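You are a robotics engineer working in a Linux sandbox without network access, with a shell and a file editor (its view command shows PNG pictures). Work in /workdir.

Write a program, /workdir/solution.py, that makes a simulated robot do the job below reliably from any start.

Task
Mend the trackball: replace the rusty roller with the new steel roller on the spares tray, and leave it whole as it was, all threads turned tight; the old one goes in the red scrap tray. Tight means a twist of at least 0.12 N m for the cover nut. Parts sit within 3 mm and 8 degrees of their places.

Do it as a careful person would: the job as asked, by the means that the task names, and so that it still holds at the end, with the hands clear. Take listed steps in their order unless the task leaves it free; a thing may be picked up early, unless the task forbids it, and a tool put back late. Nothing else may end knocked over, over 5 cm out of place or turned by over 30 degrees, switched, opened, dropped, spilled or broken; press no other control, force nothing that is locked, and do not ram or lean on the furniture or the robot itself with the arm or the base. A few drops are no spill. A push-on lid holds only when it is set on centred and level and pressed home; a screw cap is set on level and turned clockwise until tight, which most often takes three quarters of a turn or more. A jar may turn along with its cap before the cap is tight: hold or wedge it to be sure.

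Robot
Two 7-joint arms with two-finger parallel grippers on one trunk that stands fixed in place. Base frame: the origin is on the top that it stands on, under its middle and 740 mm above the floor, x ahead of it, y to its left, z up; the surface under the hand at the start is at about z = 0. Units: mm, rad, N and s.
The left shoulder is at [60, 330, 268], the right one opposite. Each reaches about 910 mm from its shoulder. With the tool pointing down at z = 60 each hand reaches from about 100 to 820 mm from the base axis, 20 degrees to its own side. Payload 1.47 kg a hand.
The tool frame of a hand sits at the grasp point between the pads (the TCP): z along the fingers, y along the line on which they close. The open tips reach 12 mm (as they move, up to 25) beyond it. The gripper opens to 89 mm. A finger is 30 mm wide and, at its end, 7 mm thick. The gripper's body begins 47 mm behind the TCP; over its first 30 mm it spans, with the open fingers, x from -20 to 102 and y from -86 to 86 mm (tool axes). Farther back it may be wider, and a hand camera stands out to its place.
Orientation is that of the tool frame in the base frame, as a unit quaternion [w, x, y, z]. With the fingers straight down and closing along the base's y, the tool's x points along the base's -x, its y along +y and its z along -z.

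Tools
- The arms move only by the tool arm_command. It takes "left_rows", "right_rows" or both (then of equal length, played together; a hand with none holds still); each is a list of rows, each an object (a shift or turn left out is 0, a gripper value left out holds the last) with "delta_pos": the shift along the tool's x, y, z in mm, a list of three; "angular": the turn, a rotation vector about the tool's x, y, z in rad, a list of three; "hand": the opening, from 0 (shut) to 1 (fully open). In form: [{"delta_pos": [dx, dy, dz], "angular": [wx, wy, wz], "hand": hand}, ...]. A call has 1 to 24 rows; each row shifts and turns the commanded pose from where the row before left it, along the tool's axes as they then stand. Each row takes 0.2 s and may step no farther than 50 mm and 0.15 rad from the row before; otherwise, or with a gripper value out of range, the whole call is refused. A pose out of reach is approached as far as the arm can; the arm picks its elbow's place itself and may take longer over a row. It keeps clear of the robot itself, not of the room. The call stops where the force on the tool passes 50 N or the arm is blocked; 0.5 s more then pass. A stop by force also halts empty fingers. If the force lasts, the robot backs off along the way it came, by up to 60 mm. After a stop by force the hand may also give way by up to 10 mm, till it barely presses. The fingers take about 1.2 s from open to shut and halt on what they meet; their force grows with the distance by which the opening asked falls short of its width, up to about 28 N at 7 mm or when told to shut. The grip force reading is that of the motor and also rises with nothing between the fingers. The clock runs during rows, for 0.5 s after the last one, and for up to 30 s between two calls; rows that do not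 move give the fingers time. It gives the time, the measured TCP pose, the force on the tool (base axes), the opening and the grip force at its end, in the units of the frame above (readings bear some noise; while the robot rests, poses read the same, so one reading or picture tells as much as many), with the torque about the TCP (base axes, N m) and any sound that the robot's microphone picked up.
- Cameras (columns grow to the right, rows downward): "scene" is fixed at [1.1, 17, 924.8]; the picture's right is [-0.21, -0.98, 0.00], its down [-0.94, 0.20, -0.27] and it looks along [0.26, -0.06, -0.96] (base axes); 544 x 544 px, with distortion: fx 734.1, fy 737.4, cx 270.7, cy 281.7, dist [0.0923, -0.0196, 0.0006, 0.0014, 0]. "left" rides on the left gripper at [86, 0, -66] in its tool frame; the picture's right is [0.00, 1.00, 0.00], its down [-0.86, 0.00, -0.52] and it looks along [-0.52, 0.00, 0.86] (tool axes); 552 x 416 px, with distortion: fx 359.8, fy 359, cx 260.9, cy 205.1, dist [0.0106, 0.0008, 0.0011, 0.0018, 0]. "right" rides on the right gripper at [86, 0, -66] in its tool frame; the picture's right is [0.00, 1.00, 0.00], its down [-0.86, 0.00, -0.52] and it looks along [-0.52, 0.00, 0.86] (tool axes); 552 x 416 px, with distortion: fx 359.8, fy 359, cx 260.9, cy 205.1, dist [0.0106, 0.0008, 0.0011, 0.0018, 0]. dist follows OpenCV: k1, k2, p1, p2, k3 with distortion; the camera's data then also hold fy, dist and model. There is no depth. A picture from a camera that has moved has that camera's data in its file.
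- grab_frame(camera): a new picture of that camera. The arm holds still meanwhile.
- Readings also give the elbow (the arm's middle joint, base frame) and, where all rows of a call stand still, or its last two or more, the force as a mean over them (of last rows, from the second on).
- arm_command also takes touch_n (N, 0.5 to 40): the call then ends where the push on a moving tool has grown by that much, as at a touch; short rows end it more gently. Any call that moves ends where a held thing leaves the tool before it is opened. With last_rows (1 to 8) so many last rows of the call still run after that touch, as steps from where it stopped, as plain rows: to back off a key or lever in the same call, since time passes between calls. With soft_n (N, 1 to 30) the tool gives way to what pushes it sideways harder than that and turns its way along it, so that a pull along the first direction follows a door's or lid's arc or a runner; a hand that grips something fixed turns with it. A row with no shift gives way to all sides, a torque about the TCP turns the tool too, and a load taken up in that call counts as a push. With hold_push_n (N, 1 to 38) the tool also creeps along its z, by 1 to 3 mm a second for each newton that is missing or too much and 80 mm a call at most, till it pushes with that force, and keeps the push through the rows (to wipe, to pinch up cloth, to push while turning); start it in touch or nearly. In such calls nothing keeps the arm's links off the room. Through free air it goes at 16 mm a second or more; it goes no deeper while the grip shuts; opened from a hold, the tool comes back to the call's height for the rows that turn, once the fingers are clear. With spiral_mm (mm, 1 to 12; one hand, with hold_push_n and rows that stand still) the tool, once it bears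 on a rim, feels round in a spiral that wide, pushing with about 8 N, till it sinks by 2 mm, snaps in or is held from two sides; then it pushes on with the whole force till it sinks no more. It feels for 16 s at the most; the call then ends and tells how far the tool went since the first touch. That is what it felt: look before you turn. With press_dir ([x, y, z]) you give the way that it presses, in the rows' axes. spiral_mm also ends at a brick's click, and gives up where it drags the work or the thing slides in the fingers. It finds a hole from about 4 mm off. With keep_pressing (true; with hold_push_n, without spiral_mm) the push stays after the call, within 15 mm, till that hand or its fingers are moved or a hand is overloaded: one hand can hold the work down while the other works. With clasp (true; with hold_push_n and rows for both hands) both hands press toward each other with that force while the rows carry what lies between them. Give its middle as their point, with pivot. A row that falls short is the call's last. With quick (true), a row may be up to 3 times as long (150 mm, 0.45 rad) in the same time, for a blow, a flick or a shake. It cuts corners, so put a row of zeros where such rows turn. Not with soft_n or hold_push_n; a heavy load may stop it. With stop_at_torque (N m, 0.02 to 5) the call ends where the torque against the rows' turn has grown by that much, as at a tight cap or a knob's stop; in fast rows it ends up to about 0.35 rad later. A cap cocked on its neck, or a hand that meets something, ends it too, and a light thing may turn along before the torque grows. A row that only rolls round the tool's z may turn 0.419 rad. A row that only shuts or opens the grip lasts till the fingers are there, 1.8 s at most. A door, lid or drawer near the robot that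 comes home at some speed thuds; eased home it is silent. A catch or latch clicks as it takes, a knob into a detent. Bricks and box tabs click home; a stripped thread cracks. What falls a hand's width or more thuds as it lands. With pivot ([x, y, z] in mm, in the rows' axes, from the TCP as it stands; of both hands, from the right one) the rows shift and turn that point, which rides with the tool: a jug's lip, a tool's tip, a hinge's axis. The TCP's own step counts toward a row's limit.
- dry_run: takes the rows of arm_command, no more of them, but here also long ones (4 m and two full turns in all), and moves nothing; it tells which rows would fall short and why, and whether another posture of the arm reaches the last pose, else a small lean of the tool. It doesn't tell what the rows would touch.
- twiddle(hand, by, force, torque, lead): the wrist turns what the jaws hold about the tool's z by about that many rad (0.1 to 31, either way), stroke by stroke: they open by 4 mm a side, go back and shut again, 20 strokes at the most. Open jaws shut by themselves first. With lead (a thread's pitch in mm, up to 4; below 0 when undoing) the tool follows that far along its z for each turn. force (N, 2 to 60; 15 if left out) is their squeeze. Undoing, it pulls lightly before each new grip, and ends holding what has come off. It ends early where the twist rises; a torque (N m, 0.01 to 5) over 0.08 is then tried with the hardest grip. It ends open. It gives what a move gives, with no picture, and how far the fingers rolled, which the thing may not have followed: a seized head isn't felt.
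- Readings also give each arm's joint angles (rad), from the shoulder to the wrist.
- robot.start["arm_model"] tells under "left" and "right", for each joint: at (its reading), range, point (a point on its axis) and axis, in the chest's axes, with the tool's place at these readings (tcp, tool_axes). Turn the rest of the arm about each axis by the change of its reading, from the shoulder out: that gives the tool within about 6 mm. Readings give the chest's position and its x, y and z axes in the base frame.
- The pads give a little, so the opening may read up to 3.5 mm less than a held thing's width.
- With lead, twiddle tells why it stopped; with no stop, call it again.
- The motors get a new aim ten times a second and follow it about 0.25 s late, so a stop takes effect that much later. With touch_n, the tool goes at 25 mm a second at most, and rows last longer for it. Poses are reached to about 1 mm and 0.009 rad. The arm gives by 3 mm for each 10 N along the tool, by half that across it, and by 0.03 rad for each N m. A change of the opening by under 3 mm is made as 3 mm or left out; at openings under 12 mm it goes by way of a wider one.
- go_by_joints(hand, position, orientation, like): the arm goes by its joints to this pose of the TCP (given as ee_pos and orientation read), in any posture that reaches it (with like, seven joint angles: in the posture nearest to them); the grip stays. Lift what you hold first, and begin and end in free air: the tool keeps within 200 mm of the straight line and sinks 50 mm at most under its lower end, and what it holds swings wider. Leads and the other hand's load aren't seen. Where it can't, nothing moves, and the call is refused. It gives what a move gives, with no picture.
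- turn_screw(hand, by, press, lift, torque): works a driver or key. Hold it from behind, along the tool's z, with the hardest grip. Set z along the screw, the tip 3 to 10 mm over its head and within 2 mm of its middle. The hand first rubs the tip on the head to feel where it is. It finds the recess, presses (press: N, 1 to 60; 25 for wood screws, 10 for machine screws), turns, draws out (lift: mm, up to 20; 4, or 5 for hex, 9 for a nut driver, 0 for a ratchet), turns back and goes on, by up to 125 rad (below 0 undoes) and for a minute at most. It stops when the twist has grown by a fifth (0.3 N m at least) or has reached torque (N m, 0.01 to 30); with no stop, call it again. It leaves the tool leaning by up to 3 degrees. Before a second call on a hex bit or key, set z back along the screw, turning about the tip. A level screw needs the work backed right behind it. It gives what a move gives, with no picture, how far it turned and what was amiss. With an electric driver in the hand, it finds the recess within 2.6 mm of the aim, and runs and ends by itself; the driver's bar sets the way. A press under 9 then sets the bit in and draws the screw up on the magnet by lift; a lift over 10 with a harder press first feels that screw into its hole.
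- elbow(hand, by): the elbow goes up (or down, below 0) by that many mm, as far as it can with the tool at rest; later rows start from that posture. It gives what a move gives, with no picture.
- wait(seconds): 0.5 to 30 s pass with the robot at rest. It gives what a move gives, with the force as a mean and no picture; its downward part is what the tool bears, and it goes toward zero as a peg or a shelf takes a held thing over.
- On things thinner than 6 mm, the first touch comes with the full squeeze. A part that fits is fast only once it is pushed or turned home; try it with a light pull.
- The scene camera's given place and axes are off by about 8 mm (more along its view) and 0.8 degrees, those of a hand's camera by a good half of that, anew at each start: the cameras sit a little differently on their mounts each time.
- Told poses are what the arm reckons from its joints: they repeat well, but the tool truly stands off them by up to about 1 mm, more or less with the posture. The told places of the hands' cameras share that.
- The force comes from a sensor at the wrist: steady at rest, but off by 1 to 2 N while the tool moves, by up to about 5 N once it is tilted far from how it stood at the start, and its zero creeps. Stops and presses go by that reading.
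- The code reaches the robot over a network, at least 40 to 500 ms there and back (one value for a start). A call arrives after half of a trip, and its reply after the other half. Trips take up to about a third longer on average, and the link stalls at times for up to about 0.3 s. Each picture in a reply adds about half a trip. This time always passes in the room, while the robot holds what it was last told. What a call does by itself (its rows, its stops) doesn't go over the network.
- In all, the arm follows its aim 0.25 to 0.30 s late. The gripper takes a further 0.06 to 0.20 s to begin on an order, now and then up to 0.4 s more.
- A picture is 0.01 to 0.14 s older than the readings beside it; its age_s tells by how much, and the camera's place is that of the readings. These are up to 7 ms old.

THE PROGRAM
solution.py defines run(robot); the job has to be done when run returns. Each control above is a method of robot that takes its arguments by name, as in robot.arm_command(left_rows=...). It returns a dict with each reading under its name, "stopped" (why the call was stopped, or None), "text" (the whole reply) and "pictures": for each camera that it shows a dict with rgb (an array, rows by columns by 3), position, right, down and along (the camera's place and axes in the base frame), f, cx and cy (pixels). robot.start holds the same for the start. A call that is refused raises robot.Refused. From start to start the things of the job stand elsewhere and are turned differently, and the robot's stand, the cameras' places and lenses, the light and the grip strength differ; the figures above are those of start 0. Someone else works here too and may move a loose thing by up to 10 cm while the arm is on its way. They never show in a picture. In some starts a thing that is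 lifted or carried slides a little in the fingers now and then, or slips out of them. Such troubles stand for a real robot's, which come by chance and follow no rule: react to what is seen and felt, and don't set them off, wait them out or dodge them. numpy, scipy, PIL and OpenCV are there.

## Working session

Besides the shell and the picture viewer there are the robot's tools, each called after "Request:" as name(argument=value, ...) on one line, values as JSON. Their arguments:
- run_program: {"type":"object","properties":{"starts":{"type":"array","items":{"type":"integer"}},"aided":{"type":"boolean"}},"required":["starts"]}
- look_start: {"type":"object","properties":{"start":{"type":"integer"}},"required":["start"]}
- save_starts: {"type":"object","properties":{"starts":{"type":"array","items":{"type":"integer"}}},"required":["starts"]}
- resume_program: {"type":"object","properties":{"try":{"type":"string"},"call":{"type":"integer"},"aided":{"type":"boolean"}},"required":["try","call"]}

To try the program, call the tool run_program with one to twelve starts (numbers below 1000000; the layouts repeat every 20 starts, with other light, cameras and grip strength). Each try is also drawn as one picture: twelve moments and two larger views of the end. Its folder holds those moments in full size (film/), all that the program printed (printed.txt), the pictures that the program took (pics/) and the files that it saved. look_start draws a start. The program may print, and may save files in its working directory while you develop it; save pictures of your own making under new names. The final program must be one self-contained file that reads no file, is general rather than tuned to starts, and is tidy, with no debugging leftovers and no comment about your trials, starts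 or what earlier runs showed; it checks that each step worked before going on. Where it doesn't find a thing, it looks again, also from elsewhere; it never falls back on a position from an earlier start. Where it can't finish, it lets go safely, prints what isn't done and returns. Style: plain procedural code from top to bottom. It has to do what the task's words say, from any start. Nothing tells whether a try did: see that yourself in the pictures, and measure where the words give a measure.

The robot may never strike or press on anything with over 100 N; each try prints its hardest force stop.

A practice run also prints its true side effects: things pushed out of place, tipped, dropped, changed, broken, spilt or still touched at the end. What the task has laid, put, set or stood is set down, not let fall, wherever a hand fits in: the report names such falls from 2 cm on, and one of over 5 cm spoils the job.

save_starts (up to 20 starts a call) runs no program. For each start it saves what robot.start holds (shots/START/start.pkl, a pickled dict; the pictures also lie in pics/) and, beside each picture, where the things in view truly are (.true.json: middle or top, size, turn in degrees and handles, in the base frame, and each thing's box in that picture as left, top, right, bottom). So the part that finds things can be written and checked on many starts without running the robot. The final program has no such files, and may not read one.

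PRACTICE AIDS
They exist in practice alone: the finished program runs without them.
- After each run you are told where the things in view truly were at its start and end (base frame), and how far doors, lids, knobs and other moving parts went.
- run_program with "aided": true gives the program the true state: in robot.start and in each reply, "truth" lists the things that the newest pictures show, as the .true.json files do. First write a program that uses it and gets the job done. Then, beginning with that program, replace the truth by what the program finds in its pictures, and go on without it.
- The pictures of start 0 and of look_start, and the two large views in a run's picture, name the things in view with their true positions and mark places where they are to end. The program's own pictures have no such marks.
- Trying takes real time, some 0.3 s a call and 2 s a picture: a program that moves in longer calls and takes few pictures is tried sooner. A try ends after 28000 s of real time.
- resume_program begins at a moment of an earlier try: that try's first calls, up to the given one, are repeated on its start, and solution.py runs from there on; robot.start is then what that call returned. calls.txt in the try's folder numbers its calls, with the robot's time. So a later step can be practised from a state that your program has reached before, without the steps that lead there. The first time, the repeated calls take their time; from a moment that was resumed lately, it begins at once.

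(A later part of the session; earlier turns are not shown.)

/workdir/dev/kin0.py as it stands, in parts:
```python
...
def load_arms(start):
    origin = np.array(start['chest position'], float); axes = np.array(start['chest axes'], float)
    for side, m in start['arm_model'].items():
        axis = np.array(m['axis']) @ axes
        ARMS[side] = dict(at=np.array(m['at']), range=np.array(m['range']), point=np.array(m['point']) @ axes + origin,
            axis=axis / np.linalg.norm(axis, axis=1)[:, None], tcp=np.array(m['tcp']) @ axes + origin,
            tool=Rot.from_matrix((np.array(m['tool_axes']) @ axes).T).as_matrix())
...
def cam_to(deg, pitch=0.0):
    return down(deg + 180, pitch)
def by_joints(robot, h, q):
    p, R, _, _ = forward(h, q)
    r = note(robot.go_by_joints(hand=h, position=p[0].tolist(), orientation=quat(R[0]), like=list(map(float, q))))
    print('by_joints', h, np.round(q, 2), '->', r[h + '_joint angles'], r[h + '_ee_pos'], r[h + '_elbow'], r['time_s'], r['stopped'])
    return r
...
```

```bash
cd /workdir; python -c "
import json
for s in (5,9,0):
    print([t for t in json.load(open(f'shots/{s}/pics/000_scene.true.json'))['things'] if t['name']=='steel roller'])"
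cat > dev/lib1.py <<'EOF'
import numpy as np, cv2, pickle
from scipy.spatial.transform import Rotation as Rot
np.set_printoptions(precision=3, suppress=True, linewidth=200)
S = {}
def log(*a):
    with open('log.txt', 'a') as f: print(*a, file=f)
def note(r):
    S['r'] = r
    return r
def pose(h='right'):
    r = S['r']; q = r[h + '_orientation']
    return np.array(r[h + '_ee_pos'], float), Rot.from_quat([q[1], q[2], q[3], q[0]]).as_matrix()
def down(yaw, pitch=0.0):
    R = np.array([[-1., 0, 0], [0, 1, 0], [0, 0, -1]])
    return Rot.from_euler('z', yaw, degrees=True).as_matrix() @ R @ Rot.from_euler('y', pitch, degrees=True).as_matrix()
def state(tag):
    r = S['r']; p, R = pose(); a, A = S['aim']
    log(f"{r['time_s']:.1f} {tag}: p {p} aim-p {(a - p).round(1)} {(1000 * Rot.from_matrix(A @ R.T).as_rotvec()).round()} F {r['right_wrist_force']} T {r['right_wrist_torque']} gap {r['right_finger_gap']} {r['right_finger_force']}", (r['stopped'] or '')[:70], [l for l in r['text'].split('\n') if 'sound' in l or 'heard' in l or 'felt' in l or 'spiral' in l] or '')
def command(robot, rows, tag='', **kw):
    for i in range(0, len(rows), 24):
        r = note(robot.arm_command(right_rows=rows[i:i + 24], **kw))
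        p, R = S['aim']
        for row in rows[i:i + 24]:
            p = p + R @ np.array(row.get('delta_pos', [0, 0, 0.])); R = R @ Rot.from_rotvec(row.get('angular', [0, 0, 0.])).as_matrix()
        S['aim'] = pose() if r['stopped'] or 'hold_push_n' in kw else (p, R)
        if r['stopped']: break
    state(tag)
    return r
def rows_to(p0, R0, p1, R1, step=45., turn=0.14, hand=None):
    w = Rot.from_matrix(R0.T @ R1).as_rotvec()
    n = int(max(1, np.ceil(np.linalg.norm(p1 - p0) / step), np.ceil(np.linalg.norm(w) / turn)))
    rows = []
    for i in range(n):
        Ri = R0 @ Rot.from_rotvec(w * i / n).as_matrix()
        row = dict(delta_pos=(Ri.T @ (p1 - p0) / n).tolist(), angular=(w / n).tolist())
        if hand is not None: row['hand'] = hand
        rows.append(row)
    return rows
def move(robot, p, R=None, step=45., hand=None, **kw):
    p0, R0 = S['aim']
    return command(robot, rows_to(p0, R0, np.array(p, float), R0 if R is None else R, step, hand=hand), 'move', **kw)
def settle(robot, p, R, n=3, tol=0.25):
    for _ in range(n):
        q, Q = pose(); a, A = S['aim']
        if np.linalg.norm(p - q) < tol: break
        command(robot, rows_to(a, A, a + p - q, R @ Q.T @ A), 'settle')
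def grip(robot, v):
    return command(robot, [dict(hand=v)], 'grip')
def snap(robot, name, c='right'):
    r = robot.grab_frame(camera=c)
    pickle.dump(dict(pic=r['pictures'][c], truth=r.get('truth'), pose=pose(), r={k: v for k, v in S['r'].items() if k not in ('pictures', 'truth')}), open(name + '.pkl', 'wb'))
    cv2.imwrite(name + '.png', r['pictures'][c]['rgb'][..., ::-1])
    for t in r.get('truth', []): S.setdefault('T', {})
    S['truth'] = r.get('truth', [])
    return r
def tlog(*names):
    log('    TRUTH', [(t['name'], t.get('centre'), t['yaw'], t.get('tilt')) for t in S['truth'] if any(n in t['name'] for n in names)])
def truth(r, n):
    return [t for t in r['truth'] if t['name'] == n]
EOF
sed -i 's/    print(.by_joints.*/    S["aim"] = pose() if h == "left" else (p[0], R[0]); state("joints")/' dev/kin0.py
cat > dev/e7.py <<'EOF'
def roll(a, per=0.41):
    n = int(np.ceil(abs(a) / per)); return [dict(angular=[0, 0, a / n])] * n
def unscrew(robot, c, head, tag):
    R = cam_to(head - 110)
    move(robot, [c[0], c[1], 130], cam_to(head), hand=0.33)
    snap(robot, tag + 'hover')
    command(robot, roll(np.radians(110)), 'roll')
    move(robot, [c[0], c[1], 66], R, step=20); settle(robot, np.array([c[0], c[1], 66.]), R)
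    A = np.radians(220)
    for k in range(14):
        grip(robot, 0)
        command(robot, roll(-A) + [dict(delta_pos=[0, 0, -0.6])], 'turn')
        if k >= 7:
            a = S['aim']
            r = command(robot, [dict(delta_pos=[0, 0, -0.5])] * 8, 'pull', touch_n=1.0)
            if not r['stopped']: break
            move(robot, a[0], a[1])
        command(robot, [dict(hand=0.3)] + roll(A), 'back')
    snap(robot, tag + 'off'); tlog('nut', 'case')
    move(robot, [c[0], c[1], 100], None, step=20)
    command(robot, roll(np.radians(110)), 'roll')
def put(robot, p, R, z0, z1, opening, tag):
    move(robot, [p[0], p[1], S['aim'][0][2]], R, step=30)
    move(robot, [p[0], p[1], z0], R, step=25)
    move(robot, [p[0], p[1], z1], R, step=1.0, touch_n=1.5)
    snap(robot, tag + 'down')
    grip(robot, opening)
    move(robot, [p[0], p[1], 110], R, step=25)
    snap(robot, tag + 'left'); tlog(tag[:3])
def run(robot):
    note(robot.start); load_arms(robot.start); S['aim'] = pose()
    ql = robot.start['left_joint angles']
    by_joints(robot, 'left', [0, -0.5, 0, 1.8, 0, 1.84, np.sign(ql[6]) * 2.5])
    by_joints(robot, 'right', [0.7, -0.4, 0, 2.2, 0, 1.34, 0])
    C = np.array([248, -97, 0.])
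    for k, (hd, z, pt) in enumerate([(45, 170, 0), (135, 170, 0), (45, 110, 0), (-45, 170, 0), (-16, 120, 0)]):
        move(robot, C + [0, 0, z], cam_to(hd, pt)); snap(robot, f'cal{k}')
    for k, (n, spot) in enumerate(zip(truth(robot.start, 'cover nut'), [(350, -160), (350, -215)])):
        unscrew(robot, n['centre'], 45, f'nut{k}')
        put(robot, spot, cam_to(90), 34, 24, 0.33, f'nut{k}')
    R = cam_to(-16)
    move(robot, C + [0, 0, 130], R, hand=0.85); snap(robot, 'cover_hover'); tlog('c')
    move(robot, C + [0, 0, 64], R, step=20); grip(robot, 0); snap(robot, 'cover_grip')
    move(robot, C + [0, 0, 76], R, step=3); snap(robot, 'cover_up'); move(robot, C + [0, 0, 108], R, step=15)
    put(robot, (170, 135), cam_to(0), 36, 24, 0.85, 'cover')
    move(robot, C + [0, 0, 120], R); snap(robot, 'ball_hover')
    move(robot, C + [0, 0, 57], R, step=20); grip(robot, 0); snap(robot, 'ball_grip')
    move(robot, C + [0, 0, 90], R, step=10); snap(robot, 'ball_up')
    put(robot, (170, 135), cam_to(0), 58, 46, 0.8, 'ball')
    move(robot, C + [0, 0, 120], R); snap(robot, 'in0'); tlog('roller', 'case')
    move(robot, C + [0, 0, 75], R); snap(robot, 'in1')
    move(robot, C + [0, 0, 75], cam_to(74)); snap(robot, 'in2')
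    move(robot, C + [-15, -50, 80], cam_to(74, 28)); snap(robot, 'in3')
    move(robot, C + [0, 0, 90], cam_to(74))
EOF
cat dev/lib1.py dev/kin0.py dev/e7.py > solution.py
```

```text
[{'name': 'steel roller', 'centre': [342.0, -308.0, 15.0], 'size': [44.0, 16.0, 16.0], 'yaw': 39.0, 'tilt': 43, 'foot_top_z': [-3.0, 33.0], 'box': [443, 230, 478, 257]}]
[{'name': 'steel roller', 'centre': [304.0, -277.0, 17.0], 'size': [44.0, 16.0, 16.0], 'yaw': -157.0, 'tilt': 14, 'foot_top_z': [4.0, 31.0], 'box': [394, 197, 420, 220]}]
[{'name': 'steel roller', 'centre': [100.0, -177.0, 8.0], 'size': [44.0, 16.0, 16.0], 'yaw': 139.0, 'tilt': 0, 'foot_top_z': [0.0, 16.0], 'box': [399, 351, 426, 388]}]
```

Request:
run_program(starts=[0], aided=true)

```text
start 0: the program ran to its end; ended at 271 s after 162 calls; force stops 0; side effects: none; picture: runs/009_start0/film.png
truly, at the start (base frame, mm): trackball case middle [248.0, -97.0, 22.0], turned -106.0 degrees; steel roller middle [100.0, -177.0, 8.0], turned 139.0 degrees; ball middle [248.0, -97.0, 41.0], turned -106.0 degrees; trackball cover middle [248.0, -97.0, 46.0], turned -106.0 degrees; cover nut middle [266.0, -32.0, 44.0], turned -106.0 degrees; cover nut middle [230.0, -163.0, 44.0], turned -106.0 degrees; red scrap tray top [323.0, 87.0, 4.0], turned 86.0 degrees; scrap tray middle [323.0, 87.0, 12.0], turned -94.0 degrees; leaflet middle [506.0, -133.0, 133.0], turned -84.0 degrees; spares tray middle [224.0, -320.0, 8.0], turned -84.0 degrees
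truly, at the end (base frame, mm): trackball case middle [248.0, -98.0, 22.0], turned -106.0 degrees; steel roller middle [100.0, -177.0, 8.0], turned 139.0 degrees; steel roller middle [242.0, -75.0, 22.0], turned 14.0 degrees; steel roller middle [231.0, -114.0, 22.0], turned 134.0 degrees; ball middle [172.0, 135.0, 36.0], turned -90.0 degrees; trackball cover middle [172.0, 135.0, 12.0], turned -90.0 degrees; cover nut middle [350.0, -162.0, 6.0], turned 0.0 degrees; cover nut middle [350.0, -213.0, 6.0], turned -89.0 degrees; rusty roller middle [270.0, -104.0, 22.0], turned -106.0 degrees; red scrap tray top [323.0, 87.0, 4.0], turned 86.0 degrees; scrap tray middle [323.0, 87.0, 12.0], turned -94.0 degrees; spares tray middle [224.0, -320.0, 8.0], turned -84.0 degrees; leaflet middle [506.0, -133.0, 133.0], turned -84.0 degrees
```

```bash
cd /workdir; d=$(ls -dt runs/* | head -1); echo $d; ls $d | tr '\n' ' '; cat $d/log.txt | cut -c1-210 | awk 'NR<=62 || NR>=98'
```

```text
runs/009_start0
ball_grip.pkl ball_grip.png ball_hover.pkl ball_hover.png ball_up.pkl ball_up.png balldown.pkl balldown.png ballleft.pkl ballleft.png cal0.pkl cal0.png cal1.pkl cal1.png cal2.pkl cal2.png cal3.pkl cal3.png cal4.pkl cal4.png calls.txt cover_grip.pkl cover_grip.png cover_hover.pkl cover_hover.png cover_up.pkl cover_up.png coverdown.pkl coverdown.png coverleft.pkl coverleft.png film film.png in0.pkl in0.png in1.pkl in1.png in2.pkl in2.png in3.pkl in3.png log.txt nut0down.pkl nut0down.png nut0hover.pkl nut0hover.png nut0left.pkl nut0left.png nut0off.pkl nut0off.png nut1down.pkl nut1down.png nut1hover.pkl nut1hover.png nut1left.pkl nut1left.png nut1off.pkl nut1off.png pics printed.txt solution.py 1.8 joints: p [ 337.9 -197.7  353.3] aim-p [0. 0. 0.] [0. 0. 0.] F [0.1, 0.0, -0.1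] T [-0.01, 0.02, 0.0] gap 89.0 0.1  
5.3 joints: p [336.6 -96.9 309.1] aim-p [0.3 0.  0.3] [ 1.  3. -2.] F [0.0, 0.1, 0.2] T [-0.01, -0.01, 0.0] gap 89.0 0.0  
6.7 move: p [247.5 -96.6 170. ] aim-p [ 0.5 -0.4  0. ] [ 4.  2. -3.] F [-0.4, -0.1, 0.3] T [0.01, -0.04, 0.01] gap 89.0 0.1  
9.8 move: p [247.5 -96.8 169.7] aim-p [ 0.5 -0.2  0.3] [ 2. -1. -1.] F [0.1, 0.1, -0.2] T [-0.02, 0.01, 0.01] gap 89.0 0.1  
12.9 move: p [247.9 -96.9 110. ] aim-p [ 0.1 -0.1  0. ] [ 2.  1. -2.] F [-0.6, 0.3, -0.5] T [-0.06, -0.09, 0.01] gap 89.0 0.0  
16.1 move: p [247.7 -96.7 169.9] aim-p [ 0.3 -0.3  0.1] [5. 2. 0.] F [-0.3, 0.0, 0.0] T [0.0, -0.04, 0.01] gap 89.0 0.0  
17.6 move: p [248.3 -97.2 119.6] aim-p [-0.3  0.2  0.4] [ 2. -2. -5.] F [-0.2, 0.0, 0.2] T [0.01, -0.03, 0.0] gap 89.0 0.1  
19.9 move: p [266.3 -31.6 130. ] aim-p [-0.3 -0.4 -0. ] [-3.  3. -0.] F [-0.2, 0.2, 0.3] T [-0.02, -0.02, -0.01] gap 29.1 0.1  
21.7 roll: p [266.2 -32.  129.6] aim-p [-0.2 -0.   0.4] [-4.  5. -1.] F [-0.3, 0.1, 0.0] T [-0.01, -0.05, 0.01] gap 29.1 0.0  
23.1 move: p [265.8 -32.   65.5] aim-p [0.2 0.  0.5] [ 2. -1. -0.] F [-0.2, 0.1, 0.1] T [-0.02, -0.02, 0.01] gap 29.1 0.1  
23.9 settle: p [265.7 -32.   65.8] aim-p [0.5 0.  0.7] [ 2. -1. -0.] F [-0.2, 0.1, 0.3] T [-0.02, -0.03, 0.01] gap 29.1 0.1  
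24.7 settle: p [266.8 -32.2  66.9] aim-p [-0.3  0.2 -0.2] [ 2. -1. -0.] F [-0.3, 0.0, 0.2] T [0.01, -0.03, 0.0] gap 29.1 0.1  
25.5 settle: p [265.5 -31.8  65.4] aim-p [0.2 0.  0.4] [ 3. -2. -1.] F [0.0, 0.1, 0.2] T [0.0, 0.0, 0.0] gap 29.1 0.1  
26.9 grip: p [266.5 -31.3  65.9] aim-p [-0.8 -0.5 -0.1] [ 1.  2. -3.] F [2.3, 1.1, 0.5] T [0.02, -0.07, 0.05] gap 18.9 28.3  
29.7 turn: p [266.7 -31.6  66.5] aim-p [-1.  -0.2 -0.1] [-2.  2. -5.] F [3.3, 0.2, 0.1] T [0.0, -0.02, -0.01] gap 18.9 27.8  
32.7 back: p [265.2 -31.8  65.7] aim-p [ 0.5 -0.   0.7] [-2.  1.  4.] F [-0.2, 0.1, 0.1] T [-0.01, -0.03, 0.0] gap 26.9 0.0  
33.9 grip: p [265.8 -31.1  65.9] aim-p [-0.1 -0.7  0.5] [-2.  4.  1.] F [2.2, 1.5, 0.3] T [0.0, -0.06, 0.01] gap 18.2 27.4  
36.7 turn: p [266.3 -31.3  66.7] aim-p [-0.6 -0.5  0.3] [ 5.  2. -3.] F [2.4, -0.6, 0.3] T [-0.01, -0.03, 0.0] gap 18.2 27.7  
39.7 back: p [265.4 -31.6  66.4] aim-p [ 0.3 -0.2  0.6] [-1. -2.  3.] F [-0.2, 0.0, 0.2] T [-0.01, -0.03, 0.01] gap 26.9 0.0  
40.9 grip: p [265.9 -31.2  66.7] aim-p [-0.2 -0.6  0.3] [-3. -1.  3.] F [2.0, 1.4, 0.3] T [0.02, -0.04, 0.0] gap 18.2 27.8  
43.7 turn: p [266.3 -31.5  67.4] aim-p [-0.6 -0.3  0.2] [ 2. -1. -3.] F [2.7, 0.5, 0.1] T [-0.07, 0.01, 0.0] gap 18.2 27.9  
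46.9 back: p [265.9 -31.8  66.9] aim-p [-0.2 -0.   0.7] [0. 4. 4.] F [-0.1, 0.1, 0.1] T [-0.01, -0.01, 0.01] gap 26.9 0.1  
48.3 grip: p [266.  -31.8  68. ] aim-p [-0.3 -0.  -0.4] [-1.  3.  1.] F [0.3, 0.1, 0.2] T [0.02, 0.0, 0.0] gap 18.2 28.1  
51.1 turn: p [265.6 -31.2  68.4] aim-p [ 0.1 -0.6 -0.2] [-1. -3. -7.] F [-0.5, 0.4, 3.6] T [-0.03, 0.0, -0.02] gap 18.2 28.4  
54.3 back: p [265.7 -31.9  68. ] aim-p [-0.   0.1  0.2] [-3. -1.  1.] F [-0.6, -0.3, 0.5] T [0.03, -0.08, 0.01] gap 26.9 0.1  
55.8 grip: p [265.7 -31.7  68.1] aim-p [-0.  -0.1  0.1] [-4.  0. -0.] F [1.3, 1.1, 0.3] T [0.01, -0.05, -0.01] gap 18.2 28.3  
58.5 turn: p [265.4 -31.2  68.7] aim-p [ 0.3 -0.6  0.1] [ 2. -1. -3.] F [0.5, 0.0, 0.5] T [0.01, 0.01, 0.02] gap 18.2 27.9  
61.8 back: p [265.3 -31.3  68.2] aim-p [ 0.4 -0.5  0.6] [-1.  3. -1.] F [-0.2, 0.0, 0.2] T [0.0, -0.03, -0.01] gap 26.9 0.1  
63.2 grip: p [265.5 -31.2  68.2] aim-p [ 0.2 -0.6  0.6] [-1.  6. -1.] F [0.5, 0.6, 0.1] T [0.0, -0.04, -0.01] gap 18.2 27.3  
66.0 turn: p [265.5 -31.3  69.1] aim-p [ 0.2 -0.5  0.3] [ 4.  0. -1.] F [0.0, 0.0, 0.5] T [-0.02, -0.03, 0.02] gap 18.2 28.1  
69.2 back: p [265.3 -31.5  69.2] aim-p [ 0.4 -0.3  0.2] [-2.  4.  6.] F [-0.1, 0.1, 0.1] T [-0.02, -0.01, 0.01] gap 26.9 0.1  
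70.9 grip: p [265.4 -31.5  69.2] aim-p [ 0.3 -0.3  0.2] [-2.  4. -6.] F [0.0, 0.3, 0.3] T [-0.03, -0.05, 0.01] gap 18.2 28.0  
73.7 turn: p [265.3 -31.3  69.6] aim-p [ 0.4 -0.5  0.4] [ 2.  1. -3.] F [-0.1, 0.2, 0.5] T [-0.04, -0.03, 0.02] gap 18.2 27.7  
76.9 back: p [265.3 -31.5  69.5] aim-p [ 0.4 -0.3  0.5] [-2.  4. -0.] F [0.0, 0.1, 0.4] T [-0.01, 0.0, 0.01] gap 26.9 0.1  
78.3 grip: p [265.4 -31.6  69.5] aim-p [ 0.3 -0.2  0.5] [-2.  4.  1.] F [0.0, -0.1, 0.4] T [-0.02, 0.02, 0.01] gap 18.2 28.1  
81.1 turn: p [265.4 -31.4  70.1] aim-p [ 0.3 -0.4  0.5] [-1. -3. -1.] F [0.2, 0.2, 0.5] T [-0.01, 0.02, 0.02] gap 18.2 27.7  
82.2 pull: p [265.4 -31.4  70.1] aim-p [0. 0. 0.] [0. 0. 0.] F [0.2, 0.1, 0.4] T [-0.02, 0.02, 0.03] gap 18.2 27.2 stopped in row 3 (right hand): the force on the tool changed by as muc 
83.1 move: p [265.5 -31.5  70.1] aim-p [ 0.2 -0.3  0.5] [-1. -3. -1.] F [-0.8, 3.6, 0.4] T [0.03, 0.04, 0.0] gap 18.2 27.9  
86.1 back: p [265.7 -32.2  70.6] aim-p [-0.   0.4 -0. ] [-2.  4.  4.] F [0.1, -0.2, 0.3] T [0.03, 0.02, 0.01] gap 26.9 0.1  
87.3 grip: p [265.7 -32.1  70.6] aim-p [-0.   0.3 -0. ] [7. 3. 4.] F [-0.3, -0.4, 0.4] T [-0.02, 0.02, 0.02] gap 18.2 28.0  
90.1 turn: p [264.9 -31.4  70.9] aim-p [ 0.8 -0.4  0.3] [-1. -3. -3.] F [-2.4, 2.1, 1.0] T [0.02, 0.04, 0.01] gap 18.2 27.9  
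91.1 pull: p [264.8 -31.5  70.9] aim-p [0. 0. 0.] [0. 0. 0.] F [-0.4, 1.2, 0.4] T [-0.01, 0.02, 0.0] gap 18.2 28.1 stopped in row 2 (right hand): the force on the tool changed by as muc 
91.9 move: p [264.9 -31.3  70.9] aim-p [ 0.8 -0.5  0.3] [0. 1. 1.] F [-4.6, 1.8, 1.6] T [0.04, 0.13, 0.01] gap 18.2 27.8  
95.4 back: p [266.8 -32.4  71.3] aim-p [-1.1  0.6 -0.1] [-1. 10.  4.] F [0.0, 0.2, 0.3] T [-0.03, -0.01, 0.0] gap 26.9 0.1  
96.6 grip: p [266.4 -32.6  71.1] aim-p [-0.7  0.8  0.1] [-0.  7.  4.] F [-1.3, -1.0, 0.2] T [-0.03, 0.05, 0.01] gap 18.2 28.1  
99.4 turn: p [265.3 -31.5  71.7] aim-p [ 0.4 -0.3  0.1] [-4.  0. -1.] F [-2.9, 3.1, 0.2] T [0.08, 0.09, 0.01] gap 18.2 27.9  
101.2 pull: p [265.8 -31.7  72.7] aim-p [0. 0. 0.] [0. 0. 0.] F [-2.3, 1.5, 0.3] T [0.08, 0.08, 0.0] gap 18.2 27.5 stopped in row 6 (right hand): the force on the tool changed by as muc 
102.0 move: p [265.5 -31.6  72.4] aim-p [ 0.2 -0.2 -0.6] [3. 5. 5.] F [-2.3, 3.4, 0.4] T [0.12, 0.07, 0.01] gap 18.2 28.2  
105.6 back: p [266.7 -32.9  71.8] aim-p [-1.   1.1 -0. ] [ 4.  9. 13.] F [0.0, -0.1, 0.4] T [0.04, 0.0, 0.02] gap 26.9 0.0  
106.8 grip: p [266.8 -32.9  71.8] aim-p [-1.1  1.1 -0. ] [ 4.  9. 13.] F [0.0, -0.1, 0.3] T [0.05, 0.0, 0.01] gap 18.2 28.0  
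109.6 turn: p [265.9 -31.8  72.4] aim-p [-0.2 -0.  -0. ] [6. 2. 7.] F [-1.9, 2.1, 0.1] T [0.11, 0.07, 0.01] gap 18.2 28.0  
110.9 pull: p [265.8 -31.9  72.4] aim-p [0. 0. 0.] [0. 0. 0.] F [-0.5, 0.8, 0.3] T [0.07, 0.0, 0.0] gap 18.2 28.1 stopped in row 4 (right hand): the force on the tool changed by as muc 
111.7 move: p [266.1 -32.   72.1] aim-p [-0.4  0.2  0.3] [-2.  2.  5.] F [-2.2, 1.1, 0.4] T [0.1, 0.07, 0.01] gap 18.2 27.5  
114.9 back: p [266.4 -32.   72.6] aim-p [-0.7  0.2 -0.2] [-6.  9.  7.] F [0.1, -0.2, 0.2] T [0.04, 0.03, 0.01] gap 26.9 0.0  
116.3 grip: p [266.1 -32.4  72.4] aim-p [-0.4  0.6 -0. ] [-2.  8.  6.] F [0.2, -0.5, 0.5] T [0.08, 0.02, 0.02] gap 18.2 28.1  
119.1 turn: p [266.3 -32.3  73.4] aim-p [-0.6  0.5 -0.4] [-2.  2.  5.] F [0.4, 0.3, 0.5] T [0.05, 0.02, 0.01] gap 18.2 27.8  
121.3 pull: p [266.4 -32.2  77. ] aim-p [-0.7  0.4 -0. ] [-2.  2.  7.] F [0.2, -0.1, -0.1] T [0.02, 0.02, 0.0] gap 18.2 27.6  
    TRUTH [('trackball case', [248.0, -98.0, 22.0], -106.0, 0), ('cover nut', [266.0, -33.0, 54.0], 65.0, 1), ('cover nut', [229.0, -163.0, 44.0], -106.0, 0)]
122.5 move: p [266.4 -32.8 100.2] aim-p [-0.4  0.8 -0.2] [-2.  2.  5.] F [0.6, 0.0, 0.1] T [0.02, 0.08, 0.0] gap 18.2 28.3  
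124.0 roll: p [266.9 -32.5  99.8] aim-p [-0.9  0.5  0.2] [-2.  8.  4.] F [0.1, -0.4, 0.0] T [0.05, 0.02, 0.01] gap 18.2 28.0  
126.0 move: p [ 349.9 -161.5   99.7] aim-p [0.1 1.5 0.3] [-0.  6.  6.] F [-0.2, -0.1, -0.2] T [0.02, -0.01, 0.01] gap 18.2 27.0  
127.2 move: p [ 350.3 -161.2   34.2] aim-p [-0.3  1.2 -0.2] [3. 6. 8.] F [0.0, -0.4, 0.1] T [0.07, 0.0, 0.0] gap 18.2 27.3  
199.3 back: p [ 229.9 -162.5   71. ] aim-p [-0.1  0.2  0.2] [ 1. -6. 13.] F [0.3, -0.1, 0.4] T [0.02, 0.03, 0.01] gap 26.9 0.1  
200.8 grip: p [ 229.4 -162.9   70.9] aim-p [0.4 0.6 0.3] [ 0. -7. 12.] F [-2.0, -1.2, 0.7] T [0.0, 0.08, -0.01] gap 18.2 28.2  
203.6 turn: p [ 229.8 -162.7   71.3] aim-p [0.  0.4 0.5] [ 1. -5.  8.] F [-0.2, -3.5, 1.0] T [-0.03, 0.01, 0.0] gap 18.2 27.6  
204.6 pull: p [ 229.8 -162.7   71.5] aim-p [0. 0. 0.] [0. 0. 0.] F [-0.1, -1.2, 0.3] T [0.02, 0.01, 0.0] gap 18.2 28.0 stopped in row 2 (right hand): the force on the tool changed by as muc 
205.4 move: p [ 229.6 -162.7   71.3] aim-p [0.2 0.4 0.5] [-3.  4. -1.] F [0.4, -3.0, 1.3] T [-0.01, 0.04, 0.01] gap 18.2 27.7  
208.7 back: p [ 229.7 -161.6   71.2] aim-p [ 0.1 -0.7  0.6] [-5.  3.  0.] F [0.3, -0.2, 0.3] T [0.04, 0.03, 0.01] gap 26.9 0.1  
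209.9 grip: p [ 229.5 -162.    70.9] aim-p [ 0.3 -0.3  0.9] [-4.  0.  0.] F [-1.0, -1.2, 0.3] T [-0.01, 0.04, 0.01] gap 18.2 28.2  
212.7 turn: p [ 229.9 -162.5   71.7] aim-p [-0.1  0.2  0.7] [-3.  4. -7.] F [0.8, -3.6, 0.2] T [-0.02, 0.01, 0.0] gap 18.2 27.6  
214.9 pull: p [ 230.  -161.5   76.2] aim-p [-0.2 -0.8  0.2] [-7.  5. -1.] F [0.3, -0.1, 0.0] T [0.03, 0.04, 0.01] gap 18.2 28.2  
    TRUTH [('trackball case', [248.0, -98.0, 22.0], -106.0, 0), ('cover nut', [350.0, -162.0, 6.0], 0.0, 0), ('cover nut', [229.0, -161.0, 54.0], -25.0, 0)]
216.1 move: p [ 229.5 -162.7  100. ] aim-p [ 0.5 -0.3  0. ] [-7.  5. -1.] F [0.2, -0.2, 0.0] T [0.04, 0.02, 0.01] gap 18.2 28.1  
217.7 roll: p [ 229.9 -162.   100.2] aim-p [ 0.1 -1.  -0.2] [-7.  5. -4.] F [0.5, 0.0, 0.5] T [0.03, 0.04, 0.0] gap 18.2 27.8  
219.5 move: p [ 349.8 -214.4   99.5] aim-p [ 0.2 -0.6  0.5] [-10.   1.  -3.] F [0.1, -0.1, -0.1] T [0.02, 0.02, 0.0] gap 18.2 27.8  
220.7 move: p [ 349.7 -214.3   33.7] aim-p [ 0.3 -0.7  0.3] [-6.  6. -0.] F [0.3, -0.1, 0.1] T [0.02, 0.04, 0.0] gap 18.2 28.2  
223.1 move: p [ 350.1 -213.9   27.7] aim-p [0. 0. 0.] [0. 0. 0.] F [0.5, -0.2, 0.7] T [0.04, 0.05, 0.01] gap 18.2 27.4 stopped in row 9 (right hand): the force on the tool changed by as muc 
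224.5 grip: p [ 350.  -213.9   27.7] aim-p [0.1 0.  0. ] [0. 0. 0.] F [0.3, -0.2, 0.3] T [0.04, 0.05, 0.0] gap 29.4 0.1  
225.9 move: p [ 349.3 -215.   110.2] aim-p [ 0.7 -0.  -0.2] [ 0. -0. -0.] F [0.2, -0.2, 0.2] T [0.03, 0.02, 0.0] gap 29.4 0.1  
    TRUTH [('cover nut', [350.0, -162.0, 6.0], 0.0, 0), ('cover nut', [350.0, -213.0, 6.0], -89.0, 0)]
229.4 move: p [248.6 -97.2 130.2] aim-p [-0.6  0.2 -0.2] [ 2. -2.  4.] F [0.2, -0.3, 0.3] T [0.05, 0.03, 0.0] gap 75.2 0.1  
    TRUTH [('trackball case', [248.0, -98.0, 22.0], -106.0, 0), ('trackball cover', [248.0, -98.0, 46.0], -106.0, 0), ('cover nut', [350.0, -162.0, 6.0], 0.0, 0), ('cover nut', [350.0, -213.0, 6.0], -89.0, 0), 
230.9 move: p [248.  -97.3  64.6] aim-p [ 0.   0.3 -0.6] [-1. -6. -0.] F [0.2, -0.2, 0.3] T [0.03, 0.03, 0.01] gap 75.2 0.2  
232.9 grip: p [247.9 -97.3  64.4] aim-p [ 0.1  0.3 -0.4] [-1. -4. -0.] F [-0.1, -0.3, 1.4] T [-0.17, -0.03, -0.02] gap 57.3 27.6  
234.4 move: p [247.9 -97.4  75.7] aim-p [0.1 0.4 0.3] [ 1. -4. -0.] F [0.2, -0.1, -0.8] T [0.03, 0.03, -0.01] gap 57.3 28.4  
235.7 move: p [247.7 -97.6 108. ] aim-p [ 0.3  0.6 -0. ] [-1. -4. -0.] F [0.3, -0.1, -0.7] T [0.02, 0.03, 0.0] gap 57.3 28.1  
238.1 move: p [170.  135.1 107.4] aim-p [-0.  -0.1  0.6] [ 6. -2.  4.] F [0.3, -0.3, -0.7] T [0.06, 0.06, 0.0] gap 57.3 27.9  
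239.5 move: p [169.8 134.   36.2] aim-p [ 0.2  1.  -0.2] [-0. -2. -6.] F [0.2, -0.2, -0.7] T [0.04, 0.03, -0.01] gap 57.3 27.9  
241.7 move: p [170.4 134.7  30.5] aim-p [0. 0. 0.] [0. 0. 0.] F [0.1, 0.0, -0.3] T [0.02, 0.01, 0.01] gap 57.3 27.3 stopped in row 8 (right hand): the force on the tool changed by as muc 
243.0 grip: p [170.3 134.8  30.4] aim-p [ 0.1 -0.1  0.1] [-2. -0.  0.] F [0.2, -0.2, 0.2] T [0.04, 0.02, 0.01] gap 75.5 0.1  
244.4 move: p [169.3 134.4 110.1] aim-p [ 0.7  0.6 -0.1] [-2.  0.  4.] F [0.2, -0.3, -0.1] T [0.05, 0.03, 0.0] gap 75.5 0.0  
    TRUTH [('trackball cover', [170.0, 134.0, 12.0], -90.0, 0), ('cover nut', [350.0, -162.0, 6.0], 0.0, 0), ('cover nut', [350.0, -213.0, 6.0], -89.0, 0)]
246.4 move: p [246.8 -97.6 120.2] aim-p [ 1.2  0.6 -0.2] [-4. -1.  6.] F [0.2, 0.1, 0.2] T [0.0, 0.03, 0.0] gap 75.5 0.0  
247.9 move: p [246.5 -97.7  56.7] aim-p [1.5 0.7 0.3] [-1. -4.  4.] F [0.0, -0.1, 0.5] T [0.02, 0.0, 0.01] gap 75.5 0.1  
249.8 grip: p [246.6 -97.5  57. ] aim-p [ 1.4  0.5 -0. ] [-0. -2.  4.] F [0.1, 0.1, 0.5] T [0.01, 0.02, 0.01] gap 50.6 27.1  
251.4 move: p [245.9 -97.9  90. ] aim-p [2.1 0.9 0. ] [-0. -2.  4.] F [0.2, 0.1, -0.8] T [-0.02, 0.03, 0.0] gap 50.6 27.0  
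253.9 move: p [170.6 134.6  90.3] aim-p [-0.6  0.4 -0.3] [-4.  0.  8.] F [0.0, -0.4, -1.4] T [0.04, -0.02, -0.01] gap 50.6 27.9  
254.9 move: p [169.9 134.6  58.9] aim-p [ 0.1  0.4 -0.9] [-2.  0.  8.] F [0.5, -0.1, -1.0] T [0.02, 0.08, 0.0] gap 50.6 27.5  
257.5 move: p [170.2 135.5  51.4] aim-p [0. 0. 0.] [0. 0. 0.] F [0.1, 0.2, 0.3] T [0.02, 0.02, -0.01] gap 50.6 27.4 stopped in row 10 (right hand): the force on the tool changed by as mu 
258.8 grip: p [170.3 134.6  51.2] aim-p [-0.1  0.9  0.2] [0. 0. 0.] F [0.3, 0.1, 0.2] T [-0.01, 0.03, 0.0] gap 71.0 0.1  
260.0 move: p [169.9 134.7 109.7] aim-p [0.1 0.3 0.3] [-2.  0. -0.] F [0.1, -0.2, 0.4] T [0.03, 0.0, 0.0] gap 71.0 0.2  
    TRUTH [('trackball case', [248.0, -98.0, 22.0], -106.0, 0), ('ball', [172.0, 135.0, 36.0], -90.0, 1), ('trackball cover', [172.0, 135.0, 12.0], -90.0, 0)]
262.0 move: p [247.9 -97.7 119.6] aim-p [0.1 0.7 0.4] [-2.  0. -2.] F [0.1, 0.3, 0.1] T [-0.02, 0.01, 0.0] gap 71.0 0.1  
    TRUTH [('trackball case', [248.0, -98.0, 22.0], -106.0, 0), ('steel roller', [100.0, -177.0, 8.0], 139.0, 0), ('steel roller', [242.0, -75.0, 22.0], 14.0, 0), ('steel roller', [231.0, -114.0, 22.0], 134.0, 
262.9 move: p [248.3 -97.9  74.8] aim-p [-0.3  0.9  0.2] [ 2. -2. -2.] F [0.3, -0.2, -0.2] T [0.02, 0.03, -0.01] gap 71.0 0.1  
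266.0 move: p [247.9 -97.4  74.8] aim-p [0.1 0.4 0.2] [-0.  0. -1.] F [0.3, 0.0, 0.1] T [0.0, 0.04, 0.0] gap 71.0 0.0  
269.1 move: p [ 236.  -136.6   78.8] aim-p [ -3.  -10.4   1.2] [ 91. -27.  -2.] F [0.3, -0.1, 0.1] T [0.03, 0.03, 0.02] gap 71.0 0.0  
270.7 move: p [251.6 -86.   84.1] aim-p [ -3.6 -11.    5.9] [ 98. -24.   1.] F [0.4, 0.4, 0.3] T [-0.04, 0.06, 0.0] gap 71.0 0.0  
```

```bash
cd /workdir; ls; ls dev; ls runs; cat dev/lib1.py; cat dev/kin0.py
```

```text
dev
pics
runs
shots
solution.py
start0
e1.py
e2.py
e3.py
e4.py
e5.py
e6.py
e7.py
kin0.py
lib0.py
lib1.py
mont.py
ortho.py
t1.py
002_start1
003_start0
004_start0
005_start0
006_start0
007_start0
007_start13
007_start15
007_start3
008_start0
008_start11
008_start12
008_start14
008_start17
008_start4
008_start6
008_start8
009_start0
import numpy as np, cv2, pickle
from scipy.spatial.transform import Rotation as Rot
np.set_printoptions(precision=3, suppress=True, linewidth=200)
S = {}
def log(*a):
    with open('log.txt', 'a') as f: print(*a, file=f)
def note(r):
    S['r'] = r
    return r
def pose(h='right'):
    r = S['r']; q = r[h + '_orientation']
    return np.array(r[h + '_ee_pos'], float), Rot.from_quat([q[1], q[2], q[3], q[0]]).as_matrix()
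def down(yaw, pitch=0.0):
    R = np.array([[-1., 0, 0], [0, 1, 0], [0, 0, -1]])
    return Rot.from_euler('z', yaw, degrees=True).as_matrix() @ R @ Rot.from_euler('y', pitch, degrees=True).as_matrix()
def state(tag):
    r = S['r']; p, R = pose(); a, A = S['aim']
    log(f"{r['time_s']:.1f} {tag}: p {p} aim-p {(a - p).round(1)} {(1000 * Rot.from_matrix(A @ R.T).as_rotvec()).round()} F {r['right_wrist_force']} T {r['right_wrist_torque']} gap {r['right_finger_gap']} {r['right_finger_force']}", (r['stopped'] or '')[:70], [l for l in r['text'].split('\n') if 'sound' in l or 'heard' in l or 'felt' in l or 'spiral' in l] or '')
def command(robot, rows, tag='', **kw):
    for i in range(0, len(rows), 24):
        r = note(robot.arm_command(right_rows=rows[i:i + 24], **kw))
        p, R = S['aim']
        for row in rows[i:i + 24]:
            p = p + R @ np.array(row.get('delta_pos', [0, 0, 0.])); R = R @ Rot.from_rotvec(row.get('angular', [0, 0, 0.])).as_matrix()
        S['aim'] = pose() if r['stopped'] or 'hold_push_n' in kw else (p, R)
        if r['stopped']: break
    state(tag)
    return r
def rows_to(p0, R0, p1, R1, step=45., turn=0.14, hand=None):
    w = Rot.from_matrix(R0.T @ R1).as_rotvec()
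    n = int(max(1, np.ceil(np.linalg.norm(p1 - p0) / step), np.ceil(np.linalg.norm(w) / turn)))
    rows = []
    for i in range(n):
        Ri = R0 @ Rot.from_rotvec(w * i / n).as_matrix()
        row = dict(delta_pos=(Ri.T @ (p1 - p0) / n).tolist(), angular=(w / n).tolist())
        if hand is not None: row['hand'] = hand
        rows.append(row)
    return rows
def move(robot, p, R=None, step=45., hand=None, **kw):
    p0, R0 = S['aim']
    return command(robot, rows_to(p0, R0, np.array(p, float), R0 if R is None else R, step, hand=hand), 'move', **kw)
def settle(robot, p, R, n=3, tol=0.25):
    for _ in range(n):
        q, Q = pose(); a, A = S['aim']
        if np.linalg.norm(p - q) < tol: break
        command(robot, rows_to(a, A, a + p - q, R @ Q.T @ A), 'settle')
def grip(robot, v):
    return command(robot, [dict(hand=v)], 'grip')
def snap(robot, name, c='right'):
    r = robot.grab_frame(camera=c)
    pickle.dump(dict(pic=r['pictures'][c], truth=r.get('truth'), pose=pose(), r={k: v for k, v in S['r'].items() if k not in ('pictures', 'truth')}), open(name + '.pkl', 'wb'))
    cv2.imwrite(name + '.png', r['pictures'][c]['rgb'][..., ::-1])
    for t in r.get('truth', []): S.setdefault('T', {})
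    S['truth'] = r.get('truth', [])
    return r
def tlog(*names):
    log('    TRUTH', [(t['name'], t.get('centre'), t['yaw'], t.get('tilt')) for t in S['truth'] if any(n in t['name'] for n in names)])
def truth(r, n):
    return [t for t in r['truth'] if t['name'] == n]
ARMS = {}
def load_arms(start):
    origin = np.array(start['chest position'], float); axes = np.array(start['chest axes'], float)
    for side, m in start['arm_model'].items():
        axis = np.array(m['axis']) @ axes
        ARMS[side] = dict(at=np.array(m['at']), range=np.array(m['range']), point=np.array(m['point']) @ axes + origin,
            axis=axis / np.linalg.norm(axis, axis=1)[:, None], tcp=np.array(m['tcp']) @ axes + origin,
            tool=Rot.from_matrix((np.array(m['tool_axes']) @ axes).T).as_matrix())
def forward(side, q):
    m = ARMS[side]; q = np.atleast_2d(q)
    R = np.tile(np.eye(3), (len(q), 1, 1)); t = np.zeros((len(q), 3)); pts = []; axs = []
    for j in range(7):
        pts.append(R @ m['point'][j] + t); axs.append(R @ m['axis'][j])
        R = R @ Rot.from_rotvec(np.outer(q[:, j] - m['at'][j], m['axis'][j])).as_matrix()
        t = pts[-1] - R @ m['point'][j]
    return R @ m['tcp'] + t, R @ m['tool'], np.stack(pts, 1), np.stack(axs, 1)
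def inverse(side, p, R, q, n=40):
    lo, hi = ARMS[side]['range'].T
    q = np.array(q, float)
    for _ in range(n):
        tp, tR, pts, axs = forward(side, q)
        e = np.hstack([(p - tp) / 200, Rot.from_matrix(R @ tR.transpose(0, 2, 1)).as_rotvec()])
        J = np.concatenate([np.cross(axs, tp[:, None] - pts) / 200, axs], 2)
        dq = (J @ np.linalg.solve(J.transpose(0, 2, 1) @ J + 1e-3 * np.eye(6), e[..., None]))[..., 0]
        q = np.clip(q + dq / np.maximum(1, np.abs(dq).max(1) / 0.5)[:, None], lo, hi)
    return q, np.abs(e).max(1) < 2e-3
def quat(R):
    x, y, z, w = Rot.from_matrix(R).as_quat(); return [w, x, y, z]
def cam_to(deg, pitch=0.0):
    return down(deg + 180, pitch)
def by_joints(robot, h, q):
    p, R, _, _ = forward(h, q)
    r = note(robot.go_by_joints(hand=h, position=p[0].tolist(), orientation=quat(R[0]), like=list(map(float, q))))
    S["aim"] = pose() if h == "left" else (p[0], R[0]); state("joints")
    return r
def brief(r, h='right'):
    print('     q', r[h + '_joint angles'], 'elbow', r[h + '_elbow'], 'turn', r.get(h + " joints allow a turn about the tool's z of"))
```

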